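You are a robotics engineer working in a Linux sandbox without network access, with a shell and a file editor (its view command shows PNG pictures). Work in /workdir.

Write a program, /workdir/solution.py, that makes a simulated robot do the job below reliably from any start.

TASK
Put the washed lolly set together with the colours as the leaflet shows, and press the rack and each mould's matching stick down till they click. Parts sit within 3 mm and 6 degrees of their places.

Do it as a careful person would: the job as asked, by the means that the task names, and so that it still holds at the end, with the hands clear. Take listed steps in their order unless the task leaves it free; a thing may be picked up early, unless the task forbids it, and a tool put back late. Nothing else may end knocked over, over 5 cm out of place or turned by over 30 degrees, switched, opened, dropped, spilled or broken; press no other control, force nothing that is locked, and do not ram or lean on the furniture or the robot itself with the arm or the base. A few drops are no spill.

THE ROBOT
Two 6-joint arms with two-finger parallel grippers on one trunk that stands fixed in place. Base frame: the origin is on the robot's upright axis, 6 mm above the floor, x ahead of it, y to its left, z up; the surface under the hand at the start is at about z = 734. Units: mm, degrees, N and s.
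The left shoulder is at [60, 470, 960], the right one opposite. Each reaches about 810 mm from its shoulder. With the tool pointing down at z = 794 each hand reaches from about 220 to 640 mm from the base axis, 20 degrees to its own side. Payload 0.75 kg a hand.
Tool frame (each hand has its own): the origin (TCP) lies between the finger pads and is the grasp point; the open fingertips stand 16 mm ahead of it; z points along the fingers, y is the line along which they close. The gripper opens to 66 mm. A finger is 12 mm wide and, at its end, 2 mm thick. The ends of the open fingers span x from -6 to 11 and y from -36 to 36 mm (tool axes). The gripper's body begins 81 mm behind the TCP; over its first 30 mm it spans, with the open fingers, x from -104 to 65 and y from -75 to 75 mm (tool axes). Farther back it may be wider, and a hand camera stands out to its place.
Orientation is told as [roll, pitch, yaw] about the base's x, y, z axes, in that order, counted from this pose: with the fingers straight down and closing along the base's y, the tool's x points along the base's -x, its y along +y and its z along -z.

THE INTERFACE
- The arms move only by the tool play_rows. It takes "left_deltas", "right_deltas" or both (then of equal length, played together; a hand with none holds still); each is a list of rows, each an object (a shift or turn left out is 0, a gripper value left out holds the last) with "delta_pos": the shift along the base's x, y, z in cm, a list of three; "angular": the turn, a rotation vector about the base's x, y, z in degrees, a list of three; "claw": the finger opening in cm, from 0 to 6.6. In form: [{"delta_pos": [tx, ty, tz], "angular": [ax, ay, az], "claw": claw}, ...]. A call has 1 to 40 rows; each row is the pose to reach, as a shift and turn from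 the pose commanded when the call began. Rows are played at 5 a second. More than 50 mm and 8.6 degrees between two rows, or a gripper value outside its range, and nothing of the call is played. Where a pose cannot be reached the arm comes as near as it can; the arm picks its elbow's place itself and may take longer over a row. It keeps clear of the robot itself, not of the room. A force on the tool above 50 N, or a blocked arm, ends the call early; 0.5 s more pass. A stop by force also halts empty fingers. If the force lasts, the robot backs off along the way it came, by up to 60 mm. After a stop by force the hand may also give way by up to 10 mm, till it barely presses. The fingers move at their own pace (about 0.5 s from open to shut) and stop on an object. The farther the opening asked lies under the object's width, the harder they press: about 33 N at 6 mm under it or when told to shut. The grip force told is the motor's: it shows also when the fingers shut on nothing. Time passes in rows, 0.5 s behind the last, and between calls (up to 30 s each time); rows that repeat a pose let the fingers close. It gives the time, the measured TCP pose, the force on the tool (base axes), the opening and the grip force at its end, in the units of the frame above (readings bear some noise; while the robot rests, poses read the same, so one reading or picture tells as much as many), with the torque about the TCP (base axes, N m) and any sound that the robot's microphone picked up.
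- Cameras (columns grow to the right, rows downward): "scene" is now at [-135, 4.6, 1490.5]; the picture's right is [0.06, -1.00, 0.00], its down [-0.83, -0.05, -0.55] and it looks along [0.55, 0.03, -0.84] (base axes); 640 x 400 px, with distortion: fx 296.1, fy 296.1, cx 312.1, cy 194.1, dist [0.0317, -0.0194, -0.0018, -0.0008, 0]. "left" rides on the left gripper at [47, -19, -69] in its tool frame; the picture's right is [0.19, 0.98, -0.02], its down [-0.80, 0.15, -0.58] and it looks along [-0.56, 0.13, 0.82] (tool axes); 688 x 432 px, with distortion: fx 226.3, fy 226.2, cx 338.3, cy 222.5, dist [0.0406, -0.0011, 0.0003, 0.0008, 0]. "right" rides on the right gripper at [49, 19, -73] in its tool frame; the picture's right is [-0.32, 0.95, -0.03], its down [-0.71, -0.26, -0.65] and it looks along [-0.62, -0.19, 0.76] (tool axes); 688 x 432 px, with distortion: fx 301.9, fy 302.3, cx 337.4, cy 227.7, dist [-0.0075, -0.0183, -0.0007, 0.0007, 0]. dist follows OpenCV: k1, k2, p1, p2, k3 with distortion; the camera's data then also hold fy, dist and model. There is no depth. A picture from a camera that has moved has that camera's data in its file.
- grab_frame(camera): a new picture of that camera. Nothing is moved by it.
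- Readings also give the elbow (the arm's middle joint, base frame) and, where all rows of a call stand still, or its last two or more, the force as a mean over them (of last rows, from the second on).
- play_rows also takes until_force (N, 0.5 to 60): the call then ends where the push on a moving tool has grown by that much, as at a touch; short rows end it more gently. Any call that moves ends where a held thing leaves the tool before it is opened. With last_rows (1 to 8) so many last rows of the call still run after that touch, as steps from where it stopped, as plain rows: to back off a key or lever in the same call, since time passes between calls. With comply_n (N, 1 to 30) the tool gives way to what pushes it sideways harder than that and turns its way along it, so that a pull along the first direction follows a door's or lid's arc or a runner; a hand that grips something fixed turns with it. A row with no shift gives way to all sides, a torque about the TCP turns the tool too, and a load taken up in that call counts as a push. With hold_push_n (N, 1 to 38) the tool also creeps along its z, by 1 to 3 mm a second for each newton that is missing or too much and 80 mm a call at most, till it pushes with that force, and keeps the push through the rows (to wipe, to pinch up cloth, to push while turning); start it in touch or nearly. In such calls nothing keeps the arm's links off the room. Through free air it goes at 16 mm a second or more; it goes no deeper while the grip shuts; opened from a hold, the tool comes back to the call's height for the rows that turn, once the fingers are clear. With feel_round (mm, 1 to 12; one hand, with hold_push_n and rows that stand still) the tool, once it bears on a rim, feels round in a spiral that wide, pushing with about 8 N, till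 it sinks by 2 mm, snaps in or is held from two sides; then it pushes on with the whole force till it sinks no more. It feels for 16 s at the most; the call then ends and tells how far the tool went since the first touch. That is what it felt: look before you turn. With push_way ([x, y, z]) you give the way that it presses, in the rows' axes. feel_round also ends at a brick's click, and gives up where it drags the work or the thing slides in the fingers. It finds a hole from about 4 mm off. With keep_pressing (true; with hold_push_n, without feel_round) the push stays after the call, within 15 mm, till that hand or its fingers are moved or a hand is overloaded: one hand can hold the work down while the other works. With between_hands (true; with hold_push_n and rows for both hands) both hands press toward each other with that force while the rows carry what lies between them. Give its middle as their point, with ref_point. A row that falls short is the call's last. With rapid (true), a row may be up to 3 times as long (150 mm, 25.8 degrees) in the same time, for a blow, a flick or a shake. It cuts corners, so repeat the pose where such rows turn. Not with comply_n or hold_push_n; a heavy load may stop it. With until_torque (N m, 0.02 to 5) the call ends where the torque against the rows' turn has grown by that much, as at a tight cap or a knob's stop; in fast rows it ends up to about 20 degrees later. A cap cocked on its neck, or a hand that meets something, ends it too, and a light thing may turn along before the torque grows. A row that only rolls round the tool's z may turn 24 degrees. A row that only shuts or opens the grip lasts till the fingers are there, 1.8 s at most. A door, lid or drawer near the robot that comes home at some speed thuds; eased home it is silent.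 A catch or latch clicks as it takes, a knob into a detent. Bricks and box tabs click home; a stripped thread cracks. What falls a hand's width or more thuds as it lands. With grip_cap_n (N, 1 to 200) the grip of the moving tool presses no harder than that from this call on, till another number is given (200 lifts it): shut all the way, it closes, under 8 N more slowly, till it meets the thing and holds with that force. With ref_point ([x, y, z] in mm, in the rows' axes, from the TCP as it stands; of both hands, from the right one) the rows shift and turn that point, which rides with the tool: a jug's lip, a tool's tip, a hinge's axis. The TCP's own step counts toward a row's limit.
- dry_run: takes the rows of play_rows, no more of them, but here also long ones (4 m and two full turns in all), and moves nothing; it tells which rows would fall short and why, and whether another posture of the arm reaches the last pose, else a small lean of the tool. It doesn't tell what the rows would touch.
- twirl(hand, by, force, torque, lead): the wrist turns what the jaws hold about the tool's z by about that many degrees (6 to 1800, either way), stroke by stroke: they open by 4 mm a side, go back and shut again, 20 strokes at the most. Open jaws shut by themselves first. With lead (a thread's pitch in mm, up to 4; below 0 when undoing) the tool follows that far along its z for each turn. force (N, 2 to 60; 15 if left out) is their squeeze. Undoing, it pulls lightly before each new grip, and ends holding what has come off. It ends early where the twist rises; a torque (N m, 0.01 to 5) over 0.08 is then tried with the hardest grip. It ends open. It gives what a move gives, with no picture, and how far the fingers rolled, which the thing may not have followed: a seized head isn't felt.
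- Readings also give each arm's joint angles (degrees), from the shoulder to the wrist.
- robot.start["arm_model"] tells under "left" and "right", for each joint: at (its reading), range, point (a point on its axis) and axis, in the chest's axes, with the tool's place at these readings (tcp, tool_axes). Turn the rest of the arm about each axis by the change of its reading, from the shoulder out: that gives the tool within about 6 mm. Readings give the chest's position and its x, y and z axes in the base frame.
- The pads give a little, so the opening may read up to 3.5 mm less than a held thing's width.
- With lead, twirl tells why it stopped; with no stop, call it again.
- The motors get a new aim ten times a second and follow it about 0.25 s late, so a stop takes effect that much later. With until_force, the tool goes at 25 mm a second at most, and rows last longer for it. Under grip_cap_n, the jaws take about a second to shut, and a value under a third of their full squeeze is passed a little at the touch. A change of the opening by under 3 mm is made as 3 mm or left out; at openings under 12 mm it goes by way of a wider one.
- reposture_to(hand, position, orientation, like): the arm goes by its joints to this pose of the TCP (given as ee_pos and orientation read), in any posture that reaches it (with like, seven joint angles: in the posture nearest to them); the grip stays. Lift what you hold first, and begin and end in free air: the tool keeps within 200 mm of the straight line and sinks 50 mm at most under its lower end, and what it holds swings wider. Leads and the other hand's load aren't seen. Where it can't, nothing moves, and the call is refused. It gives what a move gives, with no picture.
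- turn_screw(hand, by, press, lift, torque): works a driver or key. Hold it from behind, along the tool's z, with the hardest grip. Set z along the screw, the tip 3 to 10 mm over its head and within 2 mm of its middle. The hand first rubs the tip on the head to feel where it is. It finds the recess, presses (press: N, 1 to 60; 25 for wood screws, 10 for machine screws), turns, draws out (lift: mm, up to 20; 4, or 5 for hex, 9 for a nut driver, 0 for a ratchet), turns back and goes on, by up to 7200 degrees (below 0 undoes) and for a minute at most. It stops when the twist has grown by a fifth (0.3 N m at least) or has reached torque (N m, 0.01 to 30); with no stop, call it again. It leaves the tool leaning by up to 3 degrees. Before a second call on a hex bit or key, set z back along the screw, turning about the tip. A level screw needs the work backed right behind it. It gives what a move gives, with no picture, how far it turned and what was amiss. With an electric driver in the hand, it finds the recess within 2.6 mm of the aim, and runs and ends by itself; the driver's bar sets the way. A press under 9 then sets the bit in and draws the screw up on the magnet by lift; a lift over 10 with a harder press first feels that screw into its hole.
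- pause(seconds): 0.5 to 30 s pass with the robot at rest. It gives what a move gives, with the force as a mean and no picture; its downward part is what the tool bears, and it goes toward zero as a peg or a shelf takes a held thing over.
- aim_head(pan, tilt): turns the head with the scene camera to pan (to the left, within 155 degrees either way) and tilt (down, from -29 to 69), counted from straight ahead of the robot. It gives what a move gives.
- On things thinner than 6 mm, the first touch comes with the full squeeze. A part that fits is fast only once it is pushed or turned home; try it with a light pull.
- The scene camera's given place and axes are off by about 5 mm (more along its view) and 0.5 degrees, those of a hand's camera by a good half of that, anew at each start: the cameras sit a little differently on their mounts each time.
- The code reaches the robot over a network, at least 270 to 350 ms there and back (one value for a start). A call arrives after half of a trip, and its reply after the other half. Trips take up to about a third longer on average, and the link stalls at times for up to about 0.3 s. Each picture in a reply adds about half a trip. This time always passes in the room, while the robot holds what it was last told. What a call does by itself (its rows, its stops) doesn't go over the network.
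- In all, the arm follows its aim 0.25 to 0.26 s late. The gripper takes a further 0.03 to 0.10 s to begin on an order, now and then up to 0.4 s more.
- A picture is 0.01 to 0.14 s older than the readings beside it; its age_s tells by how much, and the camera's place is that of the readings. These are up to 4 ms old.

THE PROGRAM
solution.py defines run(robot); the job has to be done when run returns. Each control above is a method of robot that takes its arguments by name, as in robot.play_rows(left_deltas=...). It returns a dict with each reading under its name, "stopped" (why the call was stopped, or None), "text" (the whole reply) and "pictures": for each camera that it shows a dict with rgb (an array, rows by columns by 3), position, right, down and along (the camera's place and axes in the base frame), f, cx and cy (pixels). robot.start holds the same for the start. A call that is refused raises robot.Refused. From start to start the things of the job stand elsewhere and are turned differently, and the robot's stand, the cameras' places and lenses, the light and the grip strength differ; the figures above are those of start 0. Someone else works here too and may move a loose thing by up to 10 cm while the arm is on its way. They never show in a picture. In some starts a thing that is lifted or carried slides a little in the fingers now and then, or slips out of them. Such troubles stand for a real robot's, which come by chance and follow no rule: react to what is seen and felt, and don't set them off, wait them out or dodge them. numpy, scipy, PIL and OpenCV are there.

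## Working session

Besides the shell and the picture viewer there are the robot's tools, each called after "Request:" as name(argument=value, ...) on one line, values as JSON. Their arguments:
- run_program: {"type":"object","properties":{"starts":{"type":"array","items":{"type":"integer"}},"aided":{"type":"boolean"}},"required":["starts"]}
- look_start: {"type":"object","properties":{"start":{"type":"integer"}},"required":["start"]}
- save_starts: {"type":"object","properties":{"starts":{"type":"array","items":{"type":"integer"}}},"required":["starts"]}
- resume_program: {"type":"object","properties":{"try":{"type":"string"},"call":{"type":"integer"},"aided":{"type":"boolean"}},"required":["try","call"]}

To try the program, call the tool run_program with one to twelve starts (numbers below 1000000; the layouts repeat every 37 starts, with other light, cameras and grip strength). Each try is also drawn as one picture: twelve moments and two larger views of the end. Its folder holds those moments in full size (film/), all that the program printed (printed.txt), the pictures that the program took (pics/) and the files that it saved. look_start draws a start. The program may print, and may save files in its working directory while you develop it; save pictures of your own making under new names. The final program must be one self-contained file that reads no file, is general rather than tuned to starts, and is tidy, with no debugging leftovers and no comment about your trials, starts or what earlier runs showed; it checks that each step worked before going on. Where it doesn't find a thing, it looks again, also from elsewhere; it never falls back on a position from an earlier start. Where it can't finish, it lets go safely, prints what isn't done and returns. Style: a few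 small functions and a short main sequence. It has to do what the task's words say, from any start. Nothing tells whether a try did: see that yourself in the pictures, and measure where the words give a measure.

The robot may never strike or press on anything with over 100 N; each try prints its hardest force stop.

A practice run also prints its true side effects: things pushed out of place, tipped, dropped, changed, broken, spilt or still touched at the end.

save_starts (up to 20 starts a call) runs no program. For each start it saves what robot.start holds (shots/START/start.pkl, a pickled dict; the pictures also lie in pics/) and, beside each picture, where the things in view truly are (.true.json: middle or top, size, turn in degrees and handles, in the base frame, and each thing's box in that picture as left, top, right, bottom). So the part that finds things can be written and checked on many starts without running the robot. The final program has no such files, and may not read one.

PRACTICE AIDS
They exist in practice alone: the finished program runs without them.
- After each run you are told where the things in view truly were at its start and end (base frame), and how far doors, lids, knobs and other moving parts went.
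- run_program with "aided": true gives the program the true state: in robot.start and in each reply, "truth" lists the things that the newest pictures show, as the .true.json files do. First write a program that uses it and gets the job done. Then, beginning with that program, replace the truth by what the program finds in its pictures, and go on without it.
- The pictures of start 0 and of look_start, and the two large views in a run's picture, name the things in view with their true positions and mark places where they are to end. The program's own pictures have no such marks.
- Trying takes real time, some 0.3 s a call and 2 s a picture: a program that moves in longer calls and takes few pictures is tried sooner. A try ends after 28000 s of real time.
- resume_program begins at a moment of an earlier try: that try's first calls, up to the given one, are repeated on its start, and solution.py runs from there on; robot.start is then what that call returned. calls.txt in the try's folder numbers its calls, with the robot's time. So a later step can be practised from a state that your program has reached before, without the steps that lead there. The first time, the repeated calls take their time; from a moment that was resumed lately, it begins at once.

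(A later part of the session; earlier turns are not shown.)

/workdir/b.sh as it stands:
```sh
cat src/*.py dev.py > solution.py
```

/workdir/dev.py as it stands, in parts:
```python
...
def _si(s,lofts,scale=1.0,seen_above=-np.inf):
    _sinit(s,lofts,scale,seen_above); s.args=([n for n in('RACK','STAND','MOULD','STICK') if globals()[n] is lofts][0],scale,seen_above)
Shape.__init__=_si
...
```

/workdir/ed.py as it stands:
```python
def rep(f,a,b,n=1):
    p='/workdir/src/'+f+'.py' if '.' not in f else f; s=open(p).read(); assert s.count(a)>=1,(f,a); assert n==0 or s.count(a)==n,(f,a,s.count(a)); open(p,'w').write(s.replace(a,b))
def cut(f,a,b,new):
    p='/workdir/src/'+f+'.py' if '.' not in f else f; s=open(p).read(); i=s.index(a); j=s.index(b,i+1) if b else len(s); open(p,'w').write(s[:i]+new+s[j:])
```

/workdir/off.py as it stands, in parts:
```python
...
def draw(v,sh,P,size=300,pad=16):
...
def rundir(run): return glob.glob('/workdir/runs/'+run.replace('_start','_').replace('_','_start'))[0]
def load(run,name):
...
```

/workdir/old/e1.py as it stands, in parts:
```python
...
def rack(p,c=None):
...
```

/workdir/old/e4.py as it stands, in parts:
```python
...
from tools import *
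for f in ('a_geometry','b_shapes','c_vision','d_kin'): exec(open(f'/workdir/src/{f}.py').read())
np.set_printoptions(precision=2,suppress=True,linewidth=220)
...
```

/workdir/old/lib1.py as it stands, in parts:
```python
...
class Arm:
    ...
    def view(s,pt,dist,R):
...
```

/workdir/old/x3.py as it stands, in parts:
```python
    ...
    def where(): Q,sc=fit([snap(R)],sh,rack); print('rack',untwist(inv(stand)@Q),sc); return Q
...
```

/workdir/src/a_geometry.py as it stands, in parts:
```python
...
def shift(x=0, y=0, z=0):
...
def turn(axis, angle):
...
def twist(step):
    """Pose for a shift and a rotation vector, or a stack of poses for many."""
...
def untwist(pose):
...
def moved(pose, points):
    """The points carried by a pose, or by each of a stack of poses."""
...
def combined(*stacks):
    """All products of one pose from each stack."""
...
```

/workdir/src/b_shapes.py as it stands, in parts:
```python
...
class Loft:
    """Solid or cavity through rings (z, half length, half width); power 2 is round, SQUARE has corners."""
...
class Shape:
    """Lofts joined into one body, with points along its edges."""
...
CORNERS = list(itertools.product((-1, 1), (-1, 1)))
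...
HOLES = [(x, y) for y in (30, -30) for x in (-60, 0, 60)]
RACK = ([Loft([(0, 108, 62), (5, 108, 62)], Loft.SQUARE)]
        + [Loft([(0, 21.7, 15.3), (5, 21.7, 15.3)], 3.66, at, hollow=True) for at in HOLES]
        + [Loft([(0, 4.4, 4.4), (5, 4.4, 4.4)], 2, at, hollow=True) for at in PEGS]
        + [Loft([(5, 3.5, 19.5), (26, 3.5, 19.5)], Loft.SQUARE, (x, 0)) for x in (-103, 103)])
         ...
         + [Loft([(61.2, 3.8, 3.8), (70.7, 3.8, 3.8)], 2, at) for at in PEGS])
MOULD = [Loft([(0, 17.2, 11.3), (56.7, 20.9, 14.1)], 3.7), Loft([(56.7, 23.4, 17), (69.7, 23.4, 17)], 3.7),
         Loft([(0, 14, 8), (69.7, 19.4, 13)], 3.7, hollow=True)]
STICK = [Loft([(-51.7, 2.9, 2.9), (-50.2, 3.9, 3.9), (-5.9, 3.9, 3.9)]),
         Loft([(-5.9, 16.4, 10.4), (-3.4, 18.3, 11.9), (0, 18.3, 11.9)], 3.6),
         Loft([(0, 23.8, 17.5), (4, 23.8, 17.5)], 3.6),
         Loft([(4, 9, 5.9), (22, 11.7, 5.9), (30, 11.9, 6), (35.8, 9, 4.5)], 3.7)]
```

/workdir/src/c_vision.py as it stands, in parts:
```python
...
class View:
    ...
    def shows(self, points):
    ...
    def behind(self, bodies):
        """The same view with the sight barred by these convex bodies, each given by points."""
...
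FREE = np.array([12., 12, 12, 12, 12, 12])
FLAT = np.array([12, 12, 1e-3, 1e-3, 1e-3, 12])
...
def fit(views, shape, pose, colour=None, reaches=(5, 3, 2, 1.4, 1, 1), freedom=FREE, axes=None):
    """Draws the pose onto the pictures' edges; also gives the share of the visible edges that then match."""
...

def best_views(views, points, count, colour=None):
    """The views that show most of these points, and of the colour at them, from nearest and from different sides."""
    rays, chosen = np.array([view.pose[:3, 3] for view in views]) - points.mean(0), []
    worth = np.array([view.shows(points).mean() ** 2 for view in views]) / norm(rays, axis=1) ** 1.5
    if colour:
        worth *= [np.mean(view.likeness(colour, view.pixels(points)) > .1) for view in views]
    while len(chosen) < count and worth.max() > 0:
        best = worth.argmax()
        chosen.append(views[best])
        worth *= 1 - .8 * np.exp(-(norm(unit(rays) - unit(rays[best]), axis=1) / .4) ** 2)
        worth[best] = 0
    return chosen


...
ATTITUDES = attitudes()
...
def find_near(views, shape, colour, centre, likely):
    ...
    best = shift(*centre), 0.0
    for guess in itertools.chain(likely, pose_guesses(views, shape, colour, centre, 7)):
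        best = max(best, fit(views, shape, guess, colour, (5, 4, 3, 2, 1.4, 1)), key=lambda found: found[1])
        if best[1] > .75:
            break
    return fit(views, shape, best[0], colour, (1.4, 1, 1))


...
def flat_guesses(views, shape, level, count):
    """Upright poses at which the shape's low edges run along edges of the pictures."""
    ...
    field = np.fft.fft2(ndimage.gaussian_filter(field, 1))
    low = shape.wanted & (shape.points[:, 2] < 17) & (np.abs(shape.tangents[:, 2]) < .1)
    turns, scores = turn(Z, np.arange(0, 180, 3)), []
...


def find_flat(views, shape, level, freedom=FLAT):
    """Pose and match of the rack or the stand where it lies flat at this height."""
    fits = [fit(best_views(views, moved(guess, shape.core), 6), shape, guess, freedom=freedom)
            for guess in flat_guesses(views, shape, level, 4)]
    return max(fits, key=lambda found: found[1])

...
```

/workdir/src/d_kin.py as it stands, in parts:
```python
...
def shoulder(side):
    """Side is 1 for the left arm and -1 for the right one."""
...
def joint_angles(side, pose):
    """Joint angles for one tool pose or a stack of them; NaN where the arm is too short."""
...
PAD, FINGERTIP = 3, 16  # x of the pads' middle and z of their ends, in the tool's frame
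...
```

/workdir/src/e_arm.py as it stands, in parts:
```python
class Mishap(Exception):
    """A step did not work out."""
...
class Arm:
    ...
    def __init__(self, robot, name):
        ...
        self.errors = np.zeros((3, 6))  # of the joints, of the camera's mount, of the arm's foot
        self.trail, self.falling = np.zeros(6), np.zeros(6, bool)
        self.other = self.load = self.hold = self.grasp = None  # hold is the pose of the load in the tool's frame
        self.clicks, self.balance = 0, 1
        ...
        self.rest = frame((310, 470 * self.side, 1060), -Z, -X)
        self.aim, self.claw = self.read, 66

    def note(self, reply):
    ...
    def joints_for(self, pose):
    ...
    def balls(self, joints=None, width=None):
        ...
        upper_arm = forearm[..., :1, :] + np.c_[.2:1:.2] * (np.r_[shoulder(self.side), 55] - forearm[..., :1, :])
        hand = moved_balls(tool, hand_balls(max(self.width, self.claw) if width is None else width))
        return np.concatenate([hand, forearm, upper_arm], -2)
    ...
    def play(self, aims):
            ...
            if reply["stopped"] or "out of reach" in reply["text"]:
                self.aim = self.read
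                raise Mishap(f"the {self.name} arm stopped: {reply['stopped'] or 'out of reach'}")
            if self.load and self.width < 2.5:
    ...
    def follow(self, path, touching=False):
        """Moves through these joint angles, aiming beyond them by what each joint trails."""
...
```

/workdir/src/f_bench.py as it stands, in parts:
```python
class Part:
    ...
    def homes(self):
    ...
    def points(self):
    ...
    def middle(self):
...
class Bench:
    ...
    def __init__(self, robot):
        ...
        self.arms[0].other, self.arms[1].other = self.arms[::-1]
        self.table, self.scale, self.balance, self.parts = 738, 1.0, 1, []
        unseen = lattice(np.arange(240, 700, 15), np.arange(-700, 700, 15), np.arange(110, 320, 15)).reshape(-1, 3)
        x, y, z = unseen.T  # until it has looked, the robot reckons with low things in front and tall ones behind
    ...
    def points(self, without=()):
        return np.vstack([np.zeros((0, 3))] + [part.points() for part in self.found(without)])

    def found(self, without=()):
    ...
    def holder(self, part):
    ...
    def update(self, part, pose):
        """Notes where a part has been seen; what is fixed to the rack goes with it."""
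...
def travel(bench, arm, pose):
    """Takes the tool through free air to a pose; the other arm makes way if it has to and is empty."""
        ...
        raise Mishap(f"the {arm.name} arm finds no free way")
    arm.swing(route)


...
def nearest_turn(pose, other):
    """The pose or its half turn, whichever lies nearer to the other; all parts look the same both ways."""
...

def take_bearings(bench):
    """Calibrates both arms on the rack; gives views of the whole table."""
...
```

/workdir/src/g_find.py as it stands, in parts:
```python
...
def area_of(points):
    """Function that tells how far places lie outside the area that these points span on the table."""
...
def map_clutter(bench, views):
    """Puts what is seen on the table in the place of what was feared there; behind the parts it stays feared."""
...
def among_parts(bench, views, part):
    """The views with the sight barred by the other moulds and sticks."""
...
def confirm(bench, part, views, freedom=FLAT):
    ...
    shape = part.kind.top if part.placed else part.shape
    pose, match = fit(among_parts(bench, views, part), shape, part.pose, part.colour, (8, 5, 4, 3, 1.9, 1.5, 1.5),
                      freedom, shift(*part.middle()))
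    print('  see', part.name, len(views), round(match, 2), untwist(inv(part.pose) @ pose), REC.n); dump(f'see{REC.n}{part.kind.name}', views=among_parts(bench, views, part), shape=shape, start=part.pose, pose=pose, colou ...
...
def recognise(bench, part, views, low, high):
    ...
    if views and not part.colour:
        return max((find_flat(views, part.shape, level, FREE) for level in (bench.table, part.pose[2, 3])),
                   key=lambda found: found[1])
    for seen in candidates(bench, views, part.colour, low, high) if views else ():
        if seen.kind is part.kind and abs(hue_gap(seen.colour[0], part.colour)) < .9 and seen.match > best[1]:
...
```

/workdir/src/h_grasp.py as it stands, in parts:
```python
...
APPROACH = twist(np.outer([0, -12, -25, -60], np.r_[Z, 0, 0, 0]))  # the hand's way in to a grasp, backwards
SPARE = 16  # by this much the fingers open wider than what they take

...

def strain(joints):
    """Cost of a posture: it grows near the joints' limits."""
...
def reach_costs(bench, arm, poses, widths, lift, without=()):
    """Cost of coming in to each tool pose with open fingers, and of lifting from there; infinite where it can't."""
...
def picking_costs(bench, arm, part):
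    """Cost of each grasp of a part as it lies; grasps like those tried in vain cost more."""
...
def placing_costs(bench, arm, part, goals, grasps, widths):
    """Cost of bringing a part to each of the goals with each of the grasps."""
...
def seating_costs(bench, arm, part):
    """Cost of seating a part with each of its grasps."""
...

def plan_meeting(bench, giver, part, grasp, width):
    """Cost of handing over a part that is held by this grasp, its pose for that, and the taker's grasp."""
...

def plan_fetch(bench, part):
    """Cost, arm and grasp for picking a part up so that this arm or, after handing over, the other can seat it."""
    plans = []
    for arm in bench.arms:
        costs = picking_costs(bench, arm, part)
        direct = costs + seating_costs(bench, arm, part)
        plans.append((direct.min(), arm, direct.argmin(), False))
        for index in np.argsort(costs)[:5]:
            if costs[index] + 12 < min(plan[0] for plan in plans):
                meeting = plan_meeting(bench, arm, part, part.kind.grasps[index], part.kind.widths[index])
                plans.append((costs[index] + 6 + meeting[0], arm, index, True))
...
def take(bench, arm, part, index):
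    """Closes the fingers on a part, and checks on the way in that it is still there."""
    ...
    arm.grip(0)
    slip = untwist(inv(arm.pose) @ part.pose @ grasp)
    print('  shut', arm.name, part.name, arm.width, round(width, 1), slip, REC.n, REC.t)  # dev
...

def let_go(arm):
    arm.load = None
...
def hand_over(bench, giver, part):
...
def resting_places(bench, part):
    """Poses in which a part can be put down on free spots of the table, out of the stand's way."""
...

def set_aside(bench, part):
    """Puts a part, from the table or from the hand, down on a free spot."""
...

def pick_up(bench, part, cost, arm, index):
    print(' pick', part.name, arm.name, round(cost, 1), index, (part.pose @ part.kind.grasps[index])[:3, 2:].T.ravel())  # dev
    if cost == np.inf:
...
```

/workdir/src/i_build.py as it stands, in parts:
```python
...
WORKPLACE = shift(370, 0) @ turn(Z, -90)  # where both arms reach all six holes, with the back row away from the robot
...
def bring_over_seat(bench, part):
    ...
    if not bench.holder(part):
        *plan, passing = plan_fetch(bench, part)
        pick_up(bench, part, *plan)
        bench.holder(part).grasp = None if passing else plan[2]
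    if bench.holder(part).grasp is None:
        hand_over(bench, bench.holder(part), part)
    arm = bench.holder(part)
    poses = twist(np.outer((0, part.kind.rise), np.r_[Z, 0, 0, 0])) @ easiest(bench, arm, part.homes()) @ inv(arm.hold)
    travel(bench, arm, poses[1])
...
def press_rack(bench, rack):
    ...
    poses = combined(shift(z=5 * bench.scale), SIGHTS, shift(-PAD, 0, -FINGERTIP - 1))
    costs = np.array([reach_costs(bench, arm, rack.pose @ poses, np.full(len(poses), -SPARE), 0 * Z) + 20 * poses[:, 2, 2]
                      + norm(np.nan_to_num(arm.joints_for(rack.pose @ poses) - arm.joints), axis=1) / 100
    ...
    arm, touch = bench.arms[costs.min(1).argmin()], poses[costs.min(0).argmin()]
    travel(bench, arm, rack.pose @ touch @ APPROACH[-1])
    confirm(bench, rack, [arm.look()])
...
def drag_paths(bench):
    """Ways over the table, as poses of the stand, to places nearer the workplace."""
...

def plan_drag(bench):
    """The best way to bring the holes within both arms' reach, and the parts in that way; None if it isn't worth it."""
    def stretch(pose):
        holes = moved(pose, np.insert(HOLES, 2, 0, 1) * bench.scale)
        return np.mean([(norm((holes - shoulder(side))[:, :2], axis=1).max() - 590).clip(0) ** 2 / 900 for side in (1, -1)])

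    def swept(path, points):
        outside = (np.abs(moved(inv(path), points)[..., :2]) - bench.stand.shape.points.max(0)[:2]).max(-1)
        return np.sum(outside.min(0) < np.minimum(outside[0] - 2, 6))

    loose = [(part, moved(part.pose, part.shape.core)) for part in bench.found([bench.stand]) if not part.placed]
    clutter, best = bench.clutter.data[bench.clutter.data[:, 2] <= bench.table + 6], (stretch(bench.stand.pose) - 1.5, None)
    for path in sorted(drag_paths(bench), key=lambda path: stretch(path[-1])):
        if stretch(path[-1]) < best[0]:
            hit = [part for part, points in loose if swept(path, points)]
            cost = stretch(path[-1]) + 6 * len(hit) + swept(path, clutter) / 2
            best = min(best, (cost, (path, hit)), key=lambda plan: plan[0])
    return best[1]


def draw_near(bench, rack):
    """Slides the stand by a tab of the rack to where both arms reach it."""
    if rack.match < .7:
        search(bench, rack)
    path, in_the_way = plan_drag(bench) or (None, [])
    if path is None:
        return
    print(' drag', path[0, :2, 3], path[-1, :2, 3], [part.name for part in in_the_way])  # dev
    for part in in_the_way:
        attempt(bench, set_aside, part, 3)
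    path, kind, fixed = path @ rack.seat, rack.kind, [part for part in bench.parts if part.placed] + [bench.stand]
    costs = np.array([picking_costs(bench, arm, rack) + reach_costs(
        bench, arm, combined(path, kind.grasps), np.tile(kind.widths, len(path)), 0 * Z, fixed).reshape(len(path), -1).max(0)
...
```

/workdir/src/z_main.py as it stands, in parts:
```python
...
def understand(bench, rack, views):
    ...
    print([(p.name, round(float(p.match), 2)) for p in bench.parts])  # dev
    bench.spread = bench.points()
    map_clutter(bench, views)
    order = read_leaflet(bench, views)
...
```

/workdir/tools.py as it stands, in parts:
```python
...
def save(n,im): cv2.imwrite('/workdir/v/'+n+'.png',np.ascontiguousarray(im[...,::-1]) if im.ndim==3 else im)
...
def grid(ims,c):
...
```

View /workdir/v/a.png

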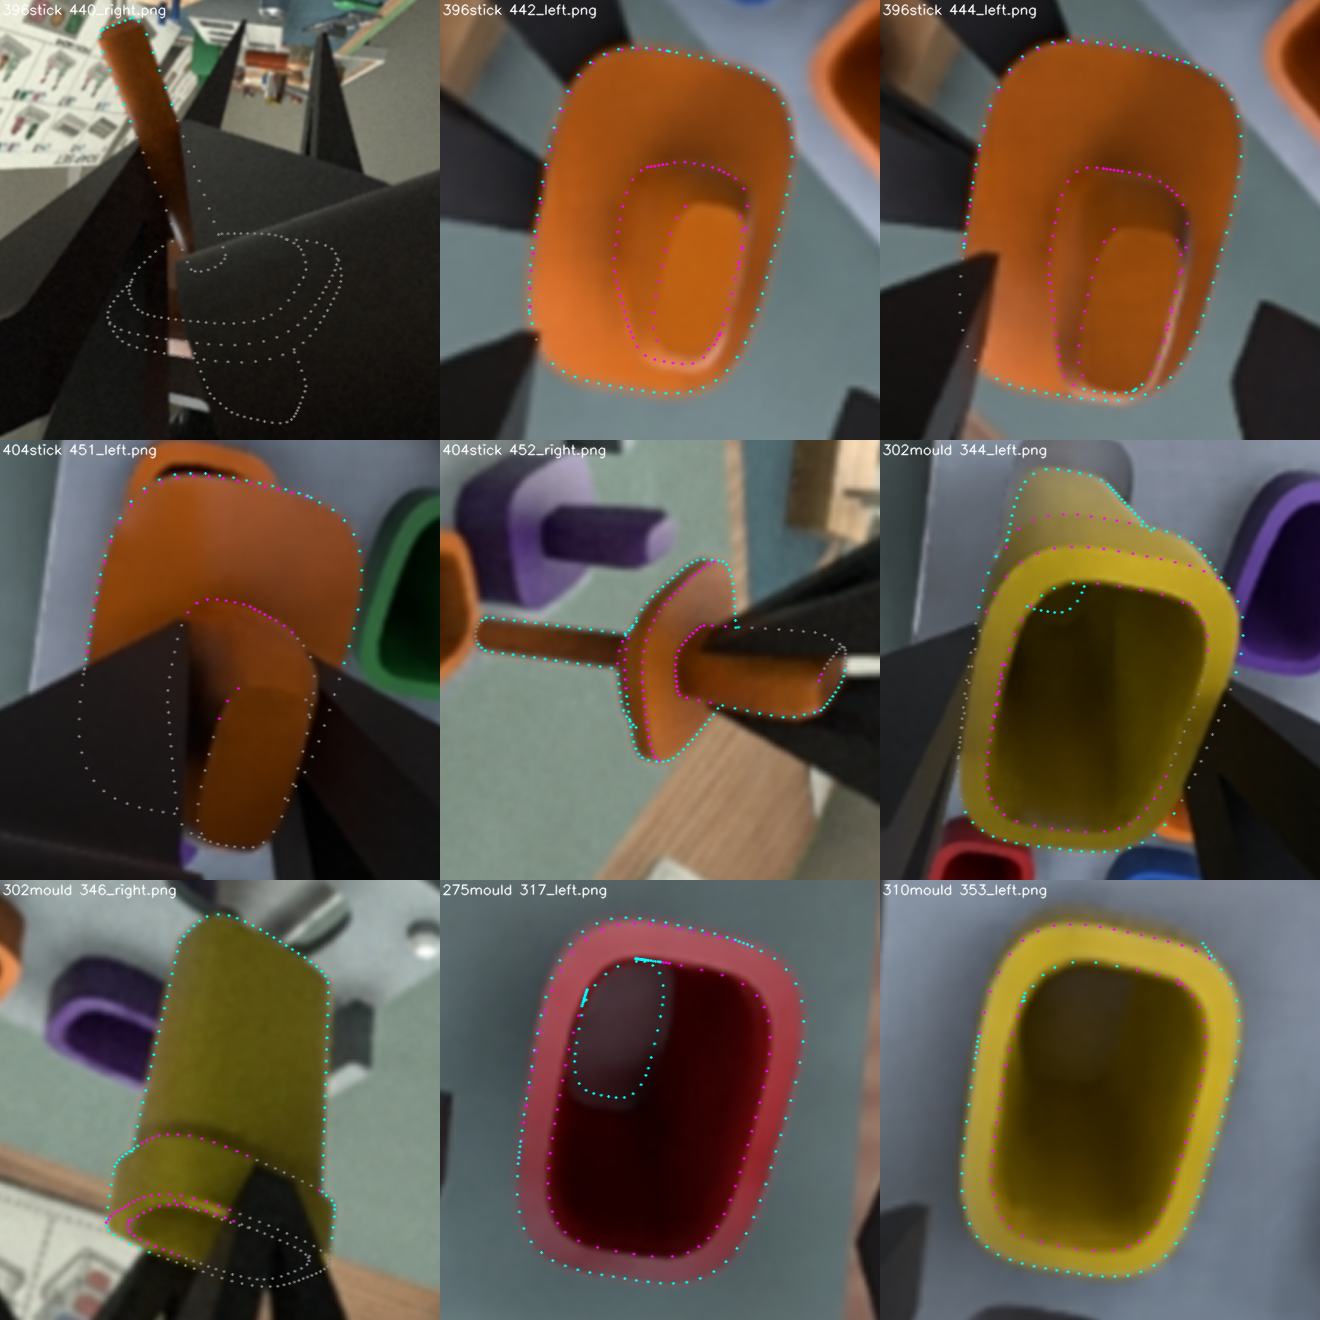

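```bash
cd /workdir && cp -r src old/src_v1 && python - <<'E'
from ed import *
B,C,E,F,G,H,I,Zz=['src/'+n+'.py' for n in('b_shapes','c_vision','e_arm','f_bench','g_find','h_grasp','i_build','z_main')]
rep(B,"Loft([(0, 14, 8), (69.7, 19.4, 13)]","Loft([(3, 15.3, 9.4), (69.7, 19.4, 13)]")
rep(B,"(-5.9, 3.9, 3.9)","(-6.8, 3.9, 3.9)"); rep(B,"(-5.9, 16.4, 10.4), (-3.4,","(-6.8, 16.4, 10.4), (-3.8,")
rep(B,"MOULD = [","""BLOCK = [Loft([(z, 100, 57.5) for z in range(-25, 5, 6)] + [(5 + d / 1e3, 100 - d, 57.5 - d) for d in range(0, 57, 5)],
              Loft.SQUARE)]
MOULD = [""")
# --- vision
rep(C,'''def best_views(''','''def refit(views, shape, pose, colour, freedom=FREE, fine=1.5):
    """The best of several fits from about this pose, since a single one can catch on the wrong edge of a rim."""
    def fit_from(start, *reaches):
        return fit(views, shape, start, colour, (*reaches, 1.9, 1.9, fine, fine), freedom, axes)

    axes = shift(*moved(pose, shape.middle))
    best = best_match([fit_from(pose, 8, 5, 4, 3), fit_from(pose)])
    if .2 < best[1] < .8:
        best = best_match([best] + [fit_from(shift(3 * x, 3 * y) @ best[0], 1.9) for x, y in CORNERS])
    return best


def best_match(fits):
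    return max(fits, key=lambda found: found[1])


def best_views(''')
rep(C,'''        best = max(best, fit(views, shape, guess, colour, (5, 4, 3, 2, 1.4, 1)), key=lambda found: found[1])
        if best[1] > .75:
            break
    return fit(views, shape, best[0], colour, (1.4, 1, 1))''','''        best = best_match([best, fit(views, shape, guess, colour, (5, 4, 3, 2, 1.4, 1))])
        if best[1] > .75:
            break
    rolls = [0, 90] if .3 < best[1] < .75 else [0]
    return best_match(refit(views, shape, start, colour, fine=1) for start in best[0] @ turn(Z, rolls))''')
rep(C,'''    """Pose and match of the rack or the stand where it lies flat at this height."""
    fits = [fit(best_views(views, moved(guess, shape.core), 6), shape, guess, freedom=freedom)
            for guess in flat_guesses(views, shape, level, 4)]
    return max(fits, key=lambda found: found[1])''','''    """Pose and match of a large part where it lies flat at this height."""
    return best_match(fit(best_views(views, moved(guess, shape.core), 6), shape, guess, freedom=freedom)
                      for guess in flat_guesses(views, shape, level, 5))''')
# --- arm
rep(E,"        self.trail, self.falling = np.zeros(6), np.zeros(6, bool)\n","")
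rep(E,'''        self.aim, self.claw = self.read, 66
''','''        self.claw = 66
        self.restart()

    def restart(self):
        """Takes up the aim of an arm that stands where it was stopped; the hand hangs a little under that aim."""
        self.aim = shift(z=10) @ self.read @ twist((0, 0, 0, 1.1 * self.side, -.5, 0))
        self.trail, self.falling = np.nan_to_num(self.joints - joint_angles(self.side, self.aim)), np.zeros(6, bool)
''')
rep(E,"                self.aim = self.read\n","                self.restart()\n")
# --- bench
rep(F,"        self.table, self.scale, self.balance, self.parts = 738, 1.0, 1, []\n","        self.table, self.scale, self.balance, self.parts, self.block = 738, 1.0, 1, [], np.zeros((0, 3))\n")
rep(F,"np.vstack([np.zeros((0, 3))] + [","np.vstack([self.block] + [")
# --- find
rep(G,'''    pose, match = fit(among_parts(bench, views, part), shape, part.pose, part.colour, (8, 5, 4, 3, 1.9, 1.5, 1.5),
                      freedom, shift(*part.middle()))''','''    pose, match = refit(among_parts(bench, views, part), shape, part.pose, part.colour, freedom)''')
rep(G,'''        return max((find_flat(views, part.shape, level, FREE) for level in (bench.table, part.pose[2, 3])),
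                   key=lambda found: found[1])
''','''        return best_match(find_flat(views, part.shape, level, FREE) for level in (bench.table, part.pose[2, 3]))
    if part.pose is not None:
        best = refit(views, part.kind.top if part.placed else part.shape, part.pose, part.colour, fine=1)
        if best[1] > .72:
            return best
''')
# --- grasps
cut(H,"SPARE = 16","def strain",'''SPARE = 13  # by this much the fingers open wider than what they take
HANDING = 12  # cost of handing a part over


def grips(point, rolls, tilts, depth, cost, ideal=0, seats=False, gives=False):
    """Grasps of a point, rolled about the part's axis and tilted from it; with their costs and what they are good for."""
    return [(shift(*point) @ turn(Z, roll) @ turn(Y, 180 + tilt) @ shift(-PAD, 0, depth - FINGERTIP),
             cost + (0 if ideal is None else ((abs(tilt) - ideal) / 20) ** 2), seats and abs(tilt) <= 50, gives)
            for roll in rolls for tilt in tilts]


def span(shape, grasp):
    """Width of what a grasp has between the fingers."""
    x, y, z = moved(inv(grasp), shape.points).T
    return 2 * np.abs(y[(np.abs(x - PAD) < 8 - z / 5) & (np.abs(z) < FINGERTIP)]).max(initial=0)


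class Kind:
    """A kind of part: its shape, what shows of it when seated, how far over its seat it is free, and its grasps."""

    def __init__(self, name, shape, top=None, rise=0, grasps=(), widest=53, rests=None):
        self.name, self.shape, self.top, self.rise, self.rests = name, shape, top or shape, rise, rests
        table = [row for row in ((*grasp, span(shape, grasp[0])) for grasp in grasps) if row[-1] < widest]
        self.grasps, self.costs, self.seats, self.gives, self.widths = map(np.array, zip(*table)) if table else [None] * 5


def rack_kind(s):
    tabs = [grips((x * s, 0, 16), (90, 270), range(-50, 51, 5), 7, 0, seats=True, gives=True) for x in (-103, 103)]
    return Kind("rack", Shape(RACK, s, 4), None, 30, sum(tabs, []), rests=turn(Z, np.arange(0, 360, 30)))


def mould_kind(s):
    grasps = []
    for roll in range(0, 360, 15):
        skew = 3 * np.sin(np.radians(roll)) ** 2 + 10 * abs(np.sin(np.radians(2 * roll)))
        grasps += grips((0, 0, 64.5 * s), [roll], range(-80, 81, 10), 5.5, skew, seats=True)
        if roll % 90 == 0:
            grasps += grips((0, 0, 33 * s), [roll], range(60, 301, 15), 8, skew + 3, None, gives=True)
    return Kind("mould", Shape(MOULD, s), Shape(MOULD, s, 58), 84 * s, grasps, 58, turn(Z, np.arange(0, 360, 30)))


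def stick_kind(s):
    grasps = []
    for roll in range(0, 360, 20):
        grasps += grips((0, 0, 19 * s), [roll], range(-100, 101, 10), 9, 8 * abs(np.sin(np.radians(roll))),
                        seats=roll % 180 == 0)
        for z, cost in ((-18, .5), (-28, 0), (-40, 2)):
            grasps += grips((0, 0, z * s), [roll], range(-165, 166, 15), 7, cost, 100, gives=True)
    rests = combined(turn(Z, np.arange(0, 360, 45)), [turn(X, 112), turn(X, -112), turn(Y, 120), turn(Y, -120),
                                                      turn(Y, 65), turn(Y, -65)])
    return Kind("stick", Shape(STICK, s), Shape(STICK, s, 2), 68 * s, grasps, 26 * s, rests)


''')
cut(H,"def plan_meeting","    hand = moved_balls",'''def onward_costs(bench, arm, part):
    """Cost of getting a part from each grasp to its seat: directly, by the other hand, or by way of it and back."""
    own, other = seating_costs(bench, arm, part), seating_costs(bench, arm.other, part)
    return np.minimum(own, HANDING + np.where(part.kind.gives, other.min(), HANDING + own.min()))


def plan_meeting(bench, giver, part, grasp, width):
    """Cost of handing over a part that is held by this grasp, its pose for that, and the taker's grasp."""
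    taker, kind, best = giver.other, part.kind, (np.inf, None, None)
    poses = combined(shift(410, 0, bench.table + 195), ATTITUDES, turn(Z, [0, 180]), shift(*-part.shape.middle))
    giving = giver.joints_for(poses @ grasp @ APPROACH[::3, None])
    onward = onward_costs(bench, taker, part) + kind.costs / 2
''')
cut(H,"def plan_fetch","def take",'''def cheapest(bench, costs):
    """The least of the costs that this function gives for each arm, with that arm and its index."""
    table = np.array([costs(arm) for arm in bench.arms])
    return table.min(), bench.arms[table.min(1).argmin()], table.min(0).argmin()


''')
cut(H,"    slip = untwist(inv(arm.pose) @ part.pose @ grasp)","def let_go",'''    slip, rolls = untwist(inv(arm.pose) @ part.pose @ grasp), np.arange(-45, 46, 5) * bool(part.colour)
    widths = np.array([span(part.shape, rolled) for rolled in turn(Z, rolls) @ grasp])
    best = np.argmin((np.abs(widths - arm.width - 2) - 2).clip(0) + np.abs(rolls) / 20)  # the pads may have turned it
    print('  shut', arm.name, part.name, arm.width, round(width, 1), rolls[best], slip, REC.n, REC.t)  # dev
    if not max(widths[best] - 7, 3) < arm.width < min(widths[best] + 3, width + 6):
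        part.match = 0
        raise Mishap(f"the fingers have missed the {part.name}")
    arm.load, arm.grasp = part, index
    arm.hold = twist(slip * (1, 0, 1, 0, 1, 0)) @ inv(turn(Z, rolls[best]) @ grasp)


''')
rep(H,'''        plans = []
        for arm in bench.arms:
            costs = picking_costs(bench, arm, part)
            few = np.argsort(costs)[:12]
            costs = costs[few] + placing_costs(bench, arm, part, goals, kind.grasps[few], kind.widths[few]).min(0)
            plans.append((costs.min(), arm, few[costs.argmin()]))
        pick_up(bench, part, *min(plans, key=lambda plan: plan[0]))
''','''        pick_up(bench, part, lambda arm: shifting_costs(bench, arm, part, goals))
''')
rep(H,'''def set_aside(''','''def shifting_costs(bench, arm, part, goals):
    """Cost of bringing a part to the easiest of these goals, for the few grasps that pick it up best."""
    few, costs = np.argsort(picking_costs(bench, arm, part))[:12], np.full(len(part.kind.grasps), np.inf)
    costs[few] = placing_costs(bench, arm, part, goals, part.kind.grasps[few], part.kind.widths[few]).min(0)
    return costs


def set_aside(''')
rep(H,'''def pick_up(bench, part, cost, arm, index):
''','''def pick_up(bench, part, onward):
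    """Lifts a part with the hand and the grasp that cost least, counting what is to follow."""
    cost, arm, index = cheapest(bench, lambda arm: picking_costs(bench, arm, part) + onward(arm))
''')
rep(I,'''        *plan, passing = plan_fetch(bench, part)
        pick_up(bench, part, *plan)
        bench.holder(part).grasp = None if passing else plan[2]
    if bench.holder(part).grasp is None:
        hand_over(bench, bench.holder(part), part)
    arm = bench.holder(part)
''','''        pick_up(bench, part, lambda arm: onward_costs(bench, arm, part))
    for _ in range(4):
        arm = bench.holder(part)
        if arm.grasp is not None and (seating_costs(bench, arm, part) <= onward_costs(bench, arm, part) + 3)[arm.grasp]:
            break
        hand_over(bench, arm, part)
    else:
        raise Mishap(f"neither hand can seat the {part.name}")
''')
cut(I,"    costs = np.array([reach_costs(bench, arm, rack.pose @ poses","    travel(bench, arm, rack.pose @ touch",'''    cost, arm, index = cheapest(bench, lambda arm: 20 * poses[:, 2, 2] + reach_costs(
        bench, arm, rack.pose @ poses, np.full(len(poses), -SPARE), 0 * Z))
    if cost == np.inf:
        raise Mishap("the rack's middle is out of reach")
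    touch = poses[index]
''')
cut(I,"def plan_drag","def draw_near",'''def plan_drag(bench):
    """The best way to bring the holes within both arms' reach, and the parts in that way; None if it isn't worth it."""
    def room(poses, points):
        return (np.abs(moved(inv(poses), points)[..., :2]) - bench.stand.shape.points.max(0)[:2]).max(-1)

    def stretch(pose):
        holes = moved(pose, np.insert(HOLES, 2, 0, 1) * bench.scale)
        return np.mean([(norm((holes - shoulder(side))[:, :2], axis=1).max() - 590).clip(0) ** 2 / 900 for side in (1, -1)])

    def crowding(pose, points):
        return np.clip((40 - room(pose, points).min()) / 6, 0, 6)

    def swept(path, points):
        gaps = room(path, points)
        return np.sum(gaps.min(0) < np.minimum(gaps[0] - 2, 8))

    loose = [(part, moved(part.pose, part.shape.core)) for part in bench.found([bench.stand]) if not part.placed]
    fixed = np.vstack([bench.clutter.data, bench.block])
    fixed, start = fixed[fixed[:, 2] <= bench.table + 6], bench.stand.pose
    best = stretch(start) + sum(crowding(start, points) for _, points in loose) - 2.5, None
    for path in sorted(drag_paths(bench), key=lambda path: stretch(path[-1])):
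        if stretch(path[-1]) < best[0]:
            costs = {part: 7 if swept(path, points) else crowding(path[-1], points) for part, points in loose}
            cost = stretch(path[-1]) + sum(costs.values()) + swept(path, fixed) / 2
            best = min(best, (cost, (path, [part for part in costs if costs[part] > 4])), key=lambda plan: plan[0])
    return best[1]


''')
cut(I,"    costs = np.array([picking_costs(bench, arm, rack) + reach_costs(","    try:\n        arm.swing",'''    cost, arm, index = cheapest(bench, lambda arm: picking_costs(bench, arm, rack) + reach_costs(
        bench, arm, combined(path, kind.grasps), np.tile(kind.widths, len(path)), 0 * Z, fixed).reshape(len(path), -1).max(0))
    if cost == np.inf:
        raise Mishap("the rack's tabs are out of reach")
    take(bench, arm, rack, index)
''')
rep(Zz,"    bench.spread = bench.points()\n","""    block = Shape(BLOCK, scale, 0)
    pose, match = find_flat(views, block, bench.table + 25 * scale)
    print('block', pose[:3, 3], match)  # dev
    if match > .6:
        bench.block = moved(pose, block.points)
    bench.spread = bench.points()
""")
rep('dev.py',"'MOULD','STICK')","'MOULD','STICK','BLOCK')")
E
cat > t9.py <<'E'
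from off import *
for run in sys.argv[1:]:
    d=load(run,'look'); b=d['bench']; V=d['views']; sh=Shape(BLOCK,b.scale,0); L=b.table+25*b.scale
    print(run,[(P[:2,3].round().tolist(),round(m,2)) for P,m in (fit(best_views(V, moved(g, sh.core), 6), sh, g, freedom=FLAT) for g in flat_guesses(V,sh,L,5))])
t=time.time()
for K in rack_kind(1),mould_kind(1),stick_kind(1): print(K.name,len(K.grasps),K.seats.sum(),Counter(K.widths.round().tolist()).most_common(30),time.time()-t)
for run,n in (('023_0','see240mould'),('023_3','see244mould'),('023_3','see265mould'),('023_3','see277mould'),('023_0','see166mould')):
    d=load(run,n); print(n,[(untwist(inv(d['pose'])@P),round(m,2)) for P,m in(refit(d['views'],d['shape'],d[k],d['colour'],d.get('freedom',FREE)) for k in('start','pose'))])
E
OMP_NUM_THREADS=1 python t9.py 023_0 023_2 023_3
```

```text
023_0 [([418.0, 141.0], np.float64(0.24)), ([363.0, 146.0], np.float64(0.42)), ([319.0, 152.0], np.float64(0.26)), ([623.0, 86.0], np.float64(0.46)), ([443.0, -96.0], np.float64(0.45))]
023_2 [([602.0, 184.0], np.float64(0.43)), ([402.0, 161.0], np.float64(0.26)), ([316.0, 147.0], np.float64(0.34)), ([344.0, 160.0], np.float64(0.38)), ([496.0, 182.0], np.float64(0.51))]
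023_3 [([489.0, -237.0], np.float64(0.99)), ([405.0, -3.0], np.float64(0.42)), ([307.0, -5.0], np.float64(0.3)), ([448.0, -164.0], np.float64(0.39)), ([355.0, -3.0], np.float64(0.47))]Traceback (most recent call last):
  File "/workdir/t9.py", line 6, in <module>
    for K in rack_kind(1),mould_kind(1),stick_kind(1): print(K.name,len(K.grasps),K.seats.sum(),Counter(K.widths.round().tolist()).most_common(30),time.time()-t)
                                                                    ~~~^^^^^^^^^^
TypeError: object of type 'NoneType' has no len()
```

```bash
cd /workdir && python - <<'E'
from ed import *
rep('src/h_grasp.py',"(np.abs(x - PAD) < 8 - z / 5) & (np.abs(z) < FINGERTIP)","(np.abs(x - PAD) < 8 - z / 5) & (np.abs(y) < 33) & (np.abs(z) < FINGERTIP)")
rep('t9.py',"sh=Shape(BLOCK","b=load(run,os.path.basename(sorted(glob.glob(rundir(run)+'/at*.pkl'),key=os.path.getmtime)[0])[:-4])['bench']; V=[v.behind([b.stand.points(),b.rack.points()]) for v in V]; sh=Shape(BLOCK")
E
OMP_NUM_THREADS=1 python t9.py 023_0 023_2 023_3 | sed 's/np.float64//g'
```

```text
023_0 [([443.0, -97.0], (0.47)), ([743.0, 224.0], (0.49)), ([432.0, -19.0], (0.53)), ([228.0, 123.0], (0.25)), ([314.0, 156.0], (0.33))]
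023_2 [([438.0, 14.0], (0.21)), ([328.0, 11.0], (0.31)), ([482.0, -49.0], (0.95)), ([232.0, 64.0], (0.26)), ([308.0, 105.0], (0.21))]
023_3 [([489.0, -237.0], (0.99)), ([447.0, -169.0], (0.34)), ([331.0, -228.0], (0.39)), ([413.0, -332.0], (0.41)), ([305.0, -5.0], (0.34))]
rack 84 84 [(7.0, 84)] 0.20952677726745605
mould 476 264 [(47.0, 102), (49.0, 68), (48.0, 68), (39.0, 56), (44.0, 56), (34.0, 34), (27.0, 26), (40.0, 26), (38.0, 20), (43.0, 12), (26.0, 8)] 0.20965242385864258
stick 1338 22 [(8.0, 898), (24.0, 102), (20.0, 88), (23.0, 88), (16.0, 76), (12.0, 50), (26.0, 16), (19.0, 8), (13.0, 8), (14.0, 4)] 0.20976901054382324
see240mould [(array([ 3.63,  4.47,  0.01,  0.  , -0.  ,  0.17]), (0.9)), (array([ 3.62,  4.47,  0.01,  0.  , -0.  ,  0.18]), (0.9))]
see244mould [(array([ -1.38,  -1.16,   0.46,   0.82,   0.68, -14.95]), (0.76)), (array([ -1.24,  -1.13,   0.45,   0.86,   0.55, -14.38]), (0.76))]
see265mould [(array([ 0.15, -0.04,  0.03, -0.07, -0.13, -0.04]), (0.55)), (array([ 0.04,  0.11, -0.01,  0.1 , -0.04,  0.22]), (0.56))]
see277mould [(array([-0.48,  0.34, -0.02,  0.24,  0.46, -1.2 ]), (0.68)), (array([-0.81,  0.39, -0.18,  0.3 ,  0.72, -1.17]), (0.7))]
see166mould [(array([ 13.81,   0.1 ,   0.59, -24.67, -14.23,  89.44]), (0.88)), (array([ 1.29,  0.01, -0.27, -0.82, -0.92,  4.73]), (0.63))]
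```

```bash
cd /workdir && cat > t10.py <<'E'
from off import *
run='023_0'; V=load(run,'look')['views']; b=load(run,'at82')['bench']; sh=Shape(BLOCK,b.scale,0); L=b.table+25*b.scale
G=shift(456,-130,L)@turn(Z,1)
W=best_views(V,moved(G,sh.core),6); P,m=fit(W,sh,G,freedom=FLAT); print(P[:3,3],m,[round(float(v.shows(moved(P,sh.core)).mean()),1) for v in V])
save('a',grid([draw(v,sh,P,400) for v in W],3))
E
python t10.py
```

```text
[ 456.97 -130.5   757.26] 0.8949615713065756 [0.0, 0.0, 0.0, 0.1, 0.0, 0.0, 0.4, 1.0, 0.7, 0.5, 0.1, 0.0, 1.0, 0.4, 1.0, 1.0, 0.0, 0.0, 0.0, 0.0, 1.0, 1.0, 0.9, 0.9, 0.6, 0.4, 0.7, 0.5, 0.7, 0.2, 0.0, 0.0, 0.2, 0.3, 0.1, 0.7, 0.9, 0.4]
```

View /workdir/v/a.png

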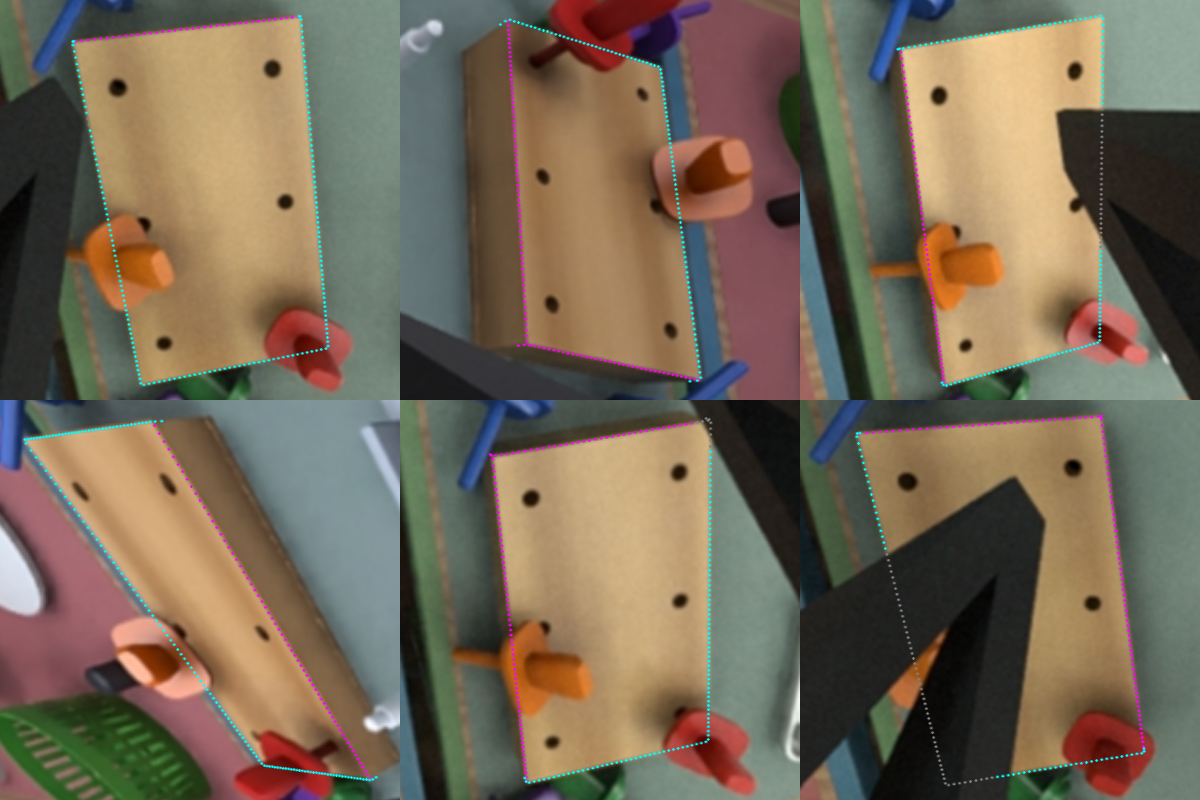

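```bash
cd /workdir && python - <<'E'
from ed import *
rep('src/c_vision.py',"low = shape.wanted & (","low = shape.wanted & shape.sharp & (")
rep('t9.py',"V=[v.behind([b.stand.points(),b.rack.points()]) for v in V]; ","")
E
OMP_NUM_THREADS=1 python t9.py 023_0 023_2 023_3 | sed 's/np.float64//g' | head -3
```

```text
023_0 [([363.0, 146.0], (0.42)), ([523.0, 104.0], (0.44)), ([457.0, -131.0], (0.9)), ([413.0, 147.0], (0.25)), ([376.0, 77.0], (0.23))]
023_2 [([482.0, -49.0], (0.95)), ([507.0, 184.0], (0.49)), ([344.0, 160.0], (0.38)), ([504.0, 103.0], (0.36)), ([395.0, 165.0], (0.29))]
023_3 [([489.0, -237.0], (0.99)), ([515.0, 11.0], (0.5)), ([513.0, 26.0], (0.56)), ([353.0, -3.0], (0.46)), ([476.0, -194.0], (0.47))]
```

```bash
cd /workdir && python - <<'E'
from ed import *
rep('src/z_main.py',"find_flat(views, block,","find_flat([view.behind([bench.stand.points(), bench.rack.points()]) for view in views], block,\n                           ")
rep('src/z_main.py',"match > .6:","match > .65:")
E
cat > t7.py <<'E'
# offline planner check: python t7.py run...
from off import *
def first(run): return load(run,min((os.path.basename(f)[:-4] for f in glob.glob(rundir(run)+'/at*.pkl')),key=lambda n:int(n[2:])))['bench']
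def fresh(b):
    K={'rack':rack_kind(b.scale),'mould':mould_kind(b.scale),'stick':stick_kind(b.scale)}
    for p in b.parts[1:]: p.kind=K[p.kind.name]
    b.mould,b.stick=K['mould'],K['stick']; return b
if __name__=='__main__':
  for run in sys.argv[1:]:
    b=fresh(first(run)); t=time.time()
    def show(p):
        if p.pose is None: return p.name[0]+'?'
        c,a,i=cheapest(b,lambda a:picking_costs(b,a,p)+onward_costs(b,a,p)); return f"{p.name[0]}{a.name[0].upper()}{c:.0f}{'g'*int(p.kind.gives[i])}"
    o=[run]+['ON:'+p.name for p in b.found([b.stand,b.rack]) if min(area_of(x.points())(p.points()).min() for x in (b.stand,b.rack))<-2]+[show(b.rack)]
    b.rack.placed=True; b.rack.pose=nearest_turn(b.rack.homes()[0],WORKPLACE); b.update(b.rack,b.rack.pose)
    for row in (b.moulds[:3],b.moulds[3:],b.sticks[:3],b.sticks[3:]):
        pl=plan_drag(b)
        if pl:
            o.append(f"[{pl[0][-1,0,3]:.0f},{pl[0][-1,1,3]:.0f} {' '.join(p.name for p in pl[1])}]")
            for p in pl[1]: p.pose=resting_places(b,p)[0]; o.append(str(p.pose[:2,3].round()))
            b.update(b.rack,pl[0][-1]@b.rack.seat)
        row=list(row)
        while row:
            row.sort(key=lambda p:np.inf if p.pose is None else min(picking_costs(b,a,p).min() for a in b.arms)); p=row.pop(0); o.append(show(p)); p.placed=True; p.pose=p.homes()[0]
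        o.append('|')
    print(' '.join(o),round(time.time()-t),flush=True)
E
OMP_NUM_THREADS=1 python t7.py 023_0 023_2 023_3; sh b.sh
```

```text
Traceback (most recent call last):
  File "/workdir/t7.py", line 14, in <module>
    o=[run]+['ON:'+p.name for p in b.found([b.stand,b.rack]) if min(area_of(x.points())(p.points()).min() for x in (b.stand,b.rack))<-2]+[show(b.rack)]
                                                                                                                                          ~~~~^^^^^^^^
  File "/workdir/t7.py", line 13, in show
    c,a,i=cheapest(b,lambda a:picking_costs(b,a,p)+onward_costs(b,a,p)); return f"{p.name[0]}{a.name[0].upper()}{c:.0f}{'g'*int(p.kind.gives[i])}"
          ~~~~~~~~^^^^^^^^^^^^^^^^^^^^^^^^^^^^^^^^^^^^^^^^^^^^^^^^^^^^^
  File "/workdir/src/h_grasp.py", line 130, in cheapest
    table = np.array([costs(arm) for arm in bench.arms])
                      ~~~~~^^^^^
  File "/workdir/t7.py", line 13, in <lambda>
    c,a,i=cheapest(b,lambda a:picking_costs(b,a,p)+onward_costs(b,a,p)); return f"{p.name[0]}{a.name[0].upper()}{c:.0f}{'g'*int(p.kind.gives[i])}"
                              ~~~~~~~~~~~~~^^^^^^^
  File "/workdir/src/h_grasp.py", line 83, in picking_costs
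    return reach_costs(bench, arm, poses, part.kind.widths, lift_of(part)) + part.kind.costs + tried
           ~~~~~~~~~~~^^^^^^^^^^^^^^^^^^^^^^^^^^^^^^^^^^^^^^^^^^^^^^^^^^^^
  File "/workdir/src/h_grasp.py", line 69, in reach_costs
    known, clutter = (gaps.min(0) for gaps in bench.gaps(arm.balls(joints[:-1, good], widths[good] + SPARE), without))
                                              ~~~~~~~~~~^^^^^^^^^^^^^^^^^^^^^^^^^^^^^^^^^^^^^^^^^^^^^^^^^^^^^^^^^^^^^
  File "/workdir/src/f_bench.py", line 63, in gaps
    known = cKDTree(self.points(without)).query(centres, distance_upper_bound=80)[0]
                    ~~~~~~~~~~~^^^^^^^^^
  File "/workdir/src/f_bench.py", line 38, in points
    return np.vstack([self.block] + [part.points() for part in self.found(without)])
                      ^^^^^^^^^^
AttributeError: 'Bench' object has no attribute 'block'
```

```bash
cd /workdir && python - <<'E'
from ed import *
rep('t7.py',"t=time.time()\n","""t=time.time()
    if not hasattr(b,'block'):
        sh=Shape(BLOCK,b.scale,0); V=load(run,'look')['views']; b.block=moved(find_flat(V,sh,b.table+25*b.scale)[0],sh.points); map_clutter(b,V)
""")
E
OMP_NUM_THREADS=1 python t7.py 023_0 023_2 023_3
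```

```text
023_0 rL6g [350,60 ] pL6 oL7 bL9 | rL6 yL6 gL24 | oR9 pR20g bR22g | yR18g rR8 gR20g | 30
023_2 rL5g [350,120 green stick] [330. 241.] oL6 bL8 rL9 | gL6 yL7 pL27 | bL20g oR13 rLinf | gL19g yR17g pR25g | 28
023_3 rR7g [390,-20 ] oL7 bL26 rL16 | yL7 gL9 pL7 | oR18g bR22g rR24g | pR18g yR19g gR44 | 24
```

```bash
cd /workdir && python - <<'E'
from ed import *
H='src/h_grasp.py'
cut(H,"        grasps += grips((0, 0, 19 * s), [roll]","    rests = combined",'''        skew = 8 * abs(np.sin(np.radians(roll)))
        grasps += grips((0, 0, 19 * s), [roll], range(-100, 101, 10), 9, skew, seats=roll % 180 == 0)
        grasps += grips((0, 0, 14 * s), [roll], range(-90, 91, 10), 3.5, skew + 4)
        for z, depth, cost in ((-18, 7, .5), (-28, 7, 0), (-40, 7, 2), (-23, 4, 5), (-45, 4, 7)):
            grasps += grips((0, 0, z * s), [roll], range(-165, 166, 15), depth, cost, 100, gives=True)
''')
E
OMP_NUM_THREADS=1 python t7.py 023_2; sh b.sh
```

```text
023_2 rL5g [350,120 green stick] [330. 241.] oL6 bL8 rL9 | gL6 yL7 pL27 | bL20g oR13 rL52 | gL19g yR17g pR25g | 32
```

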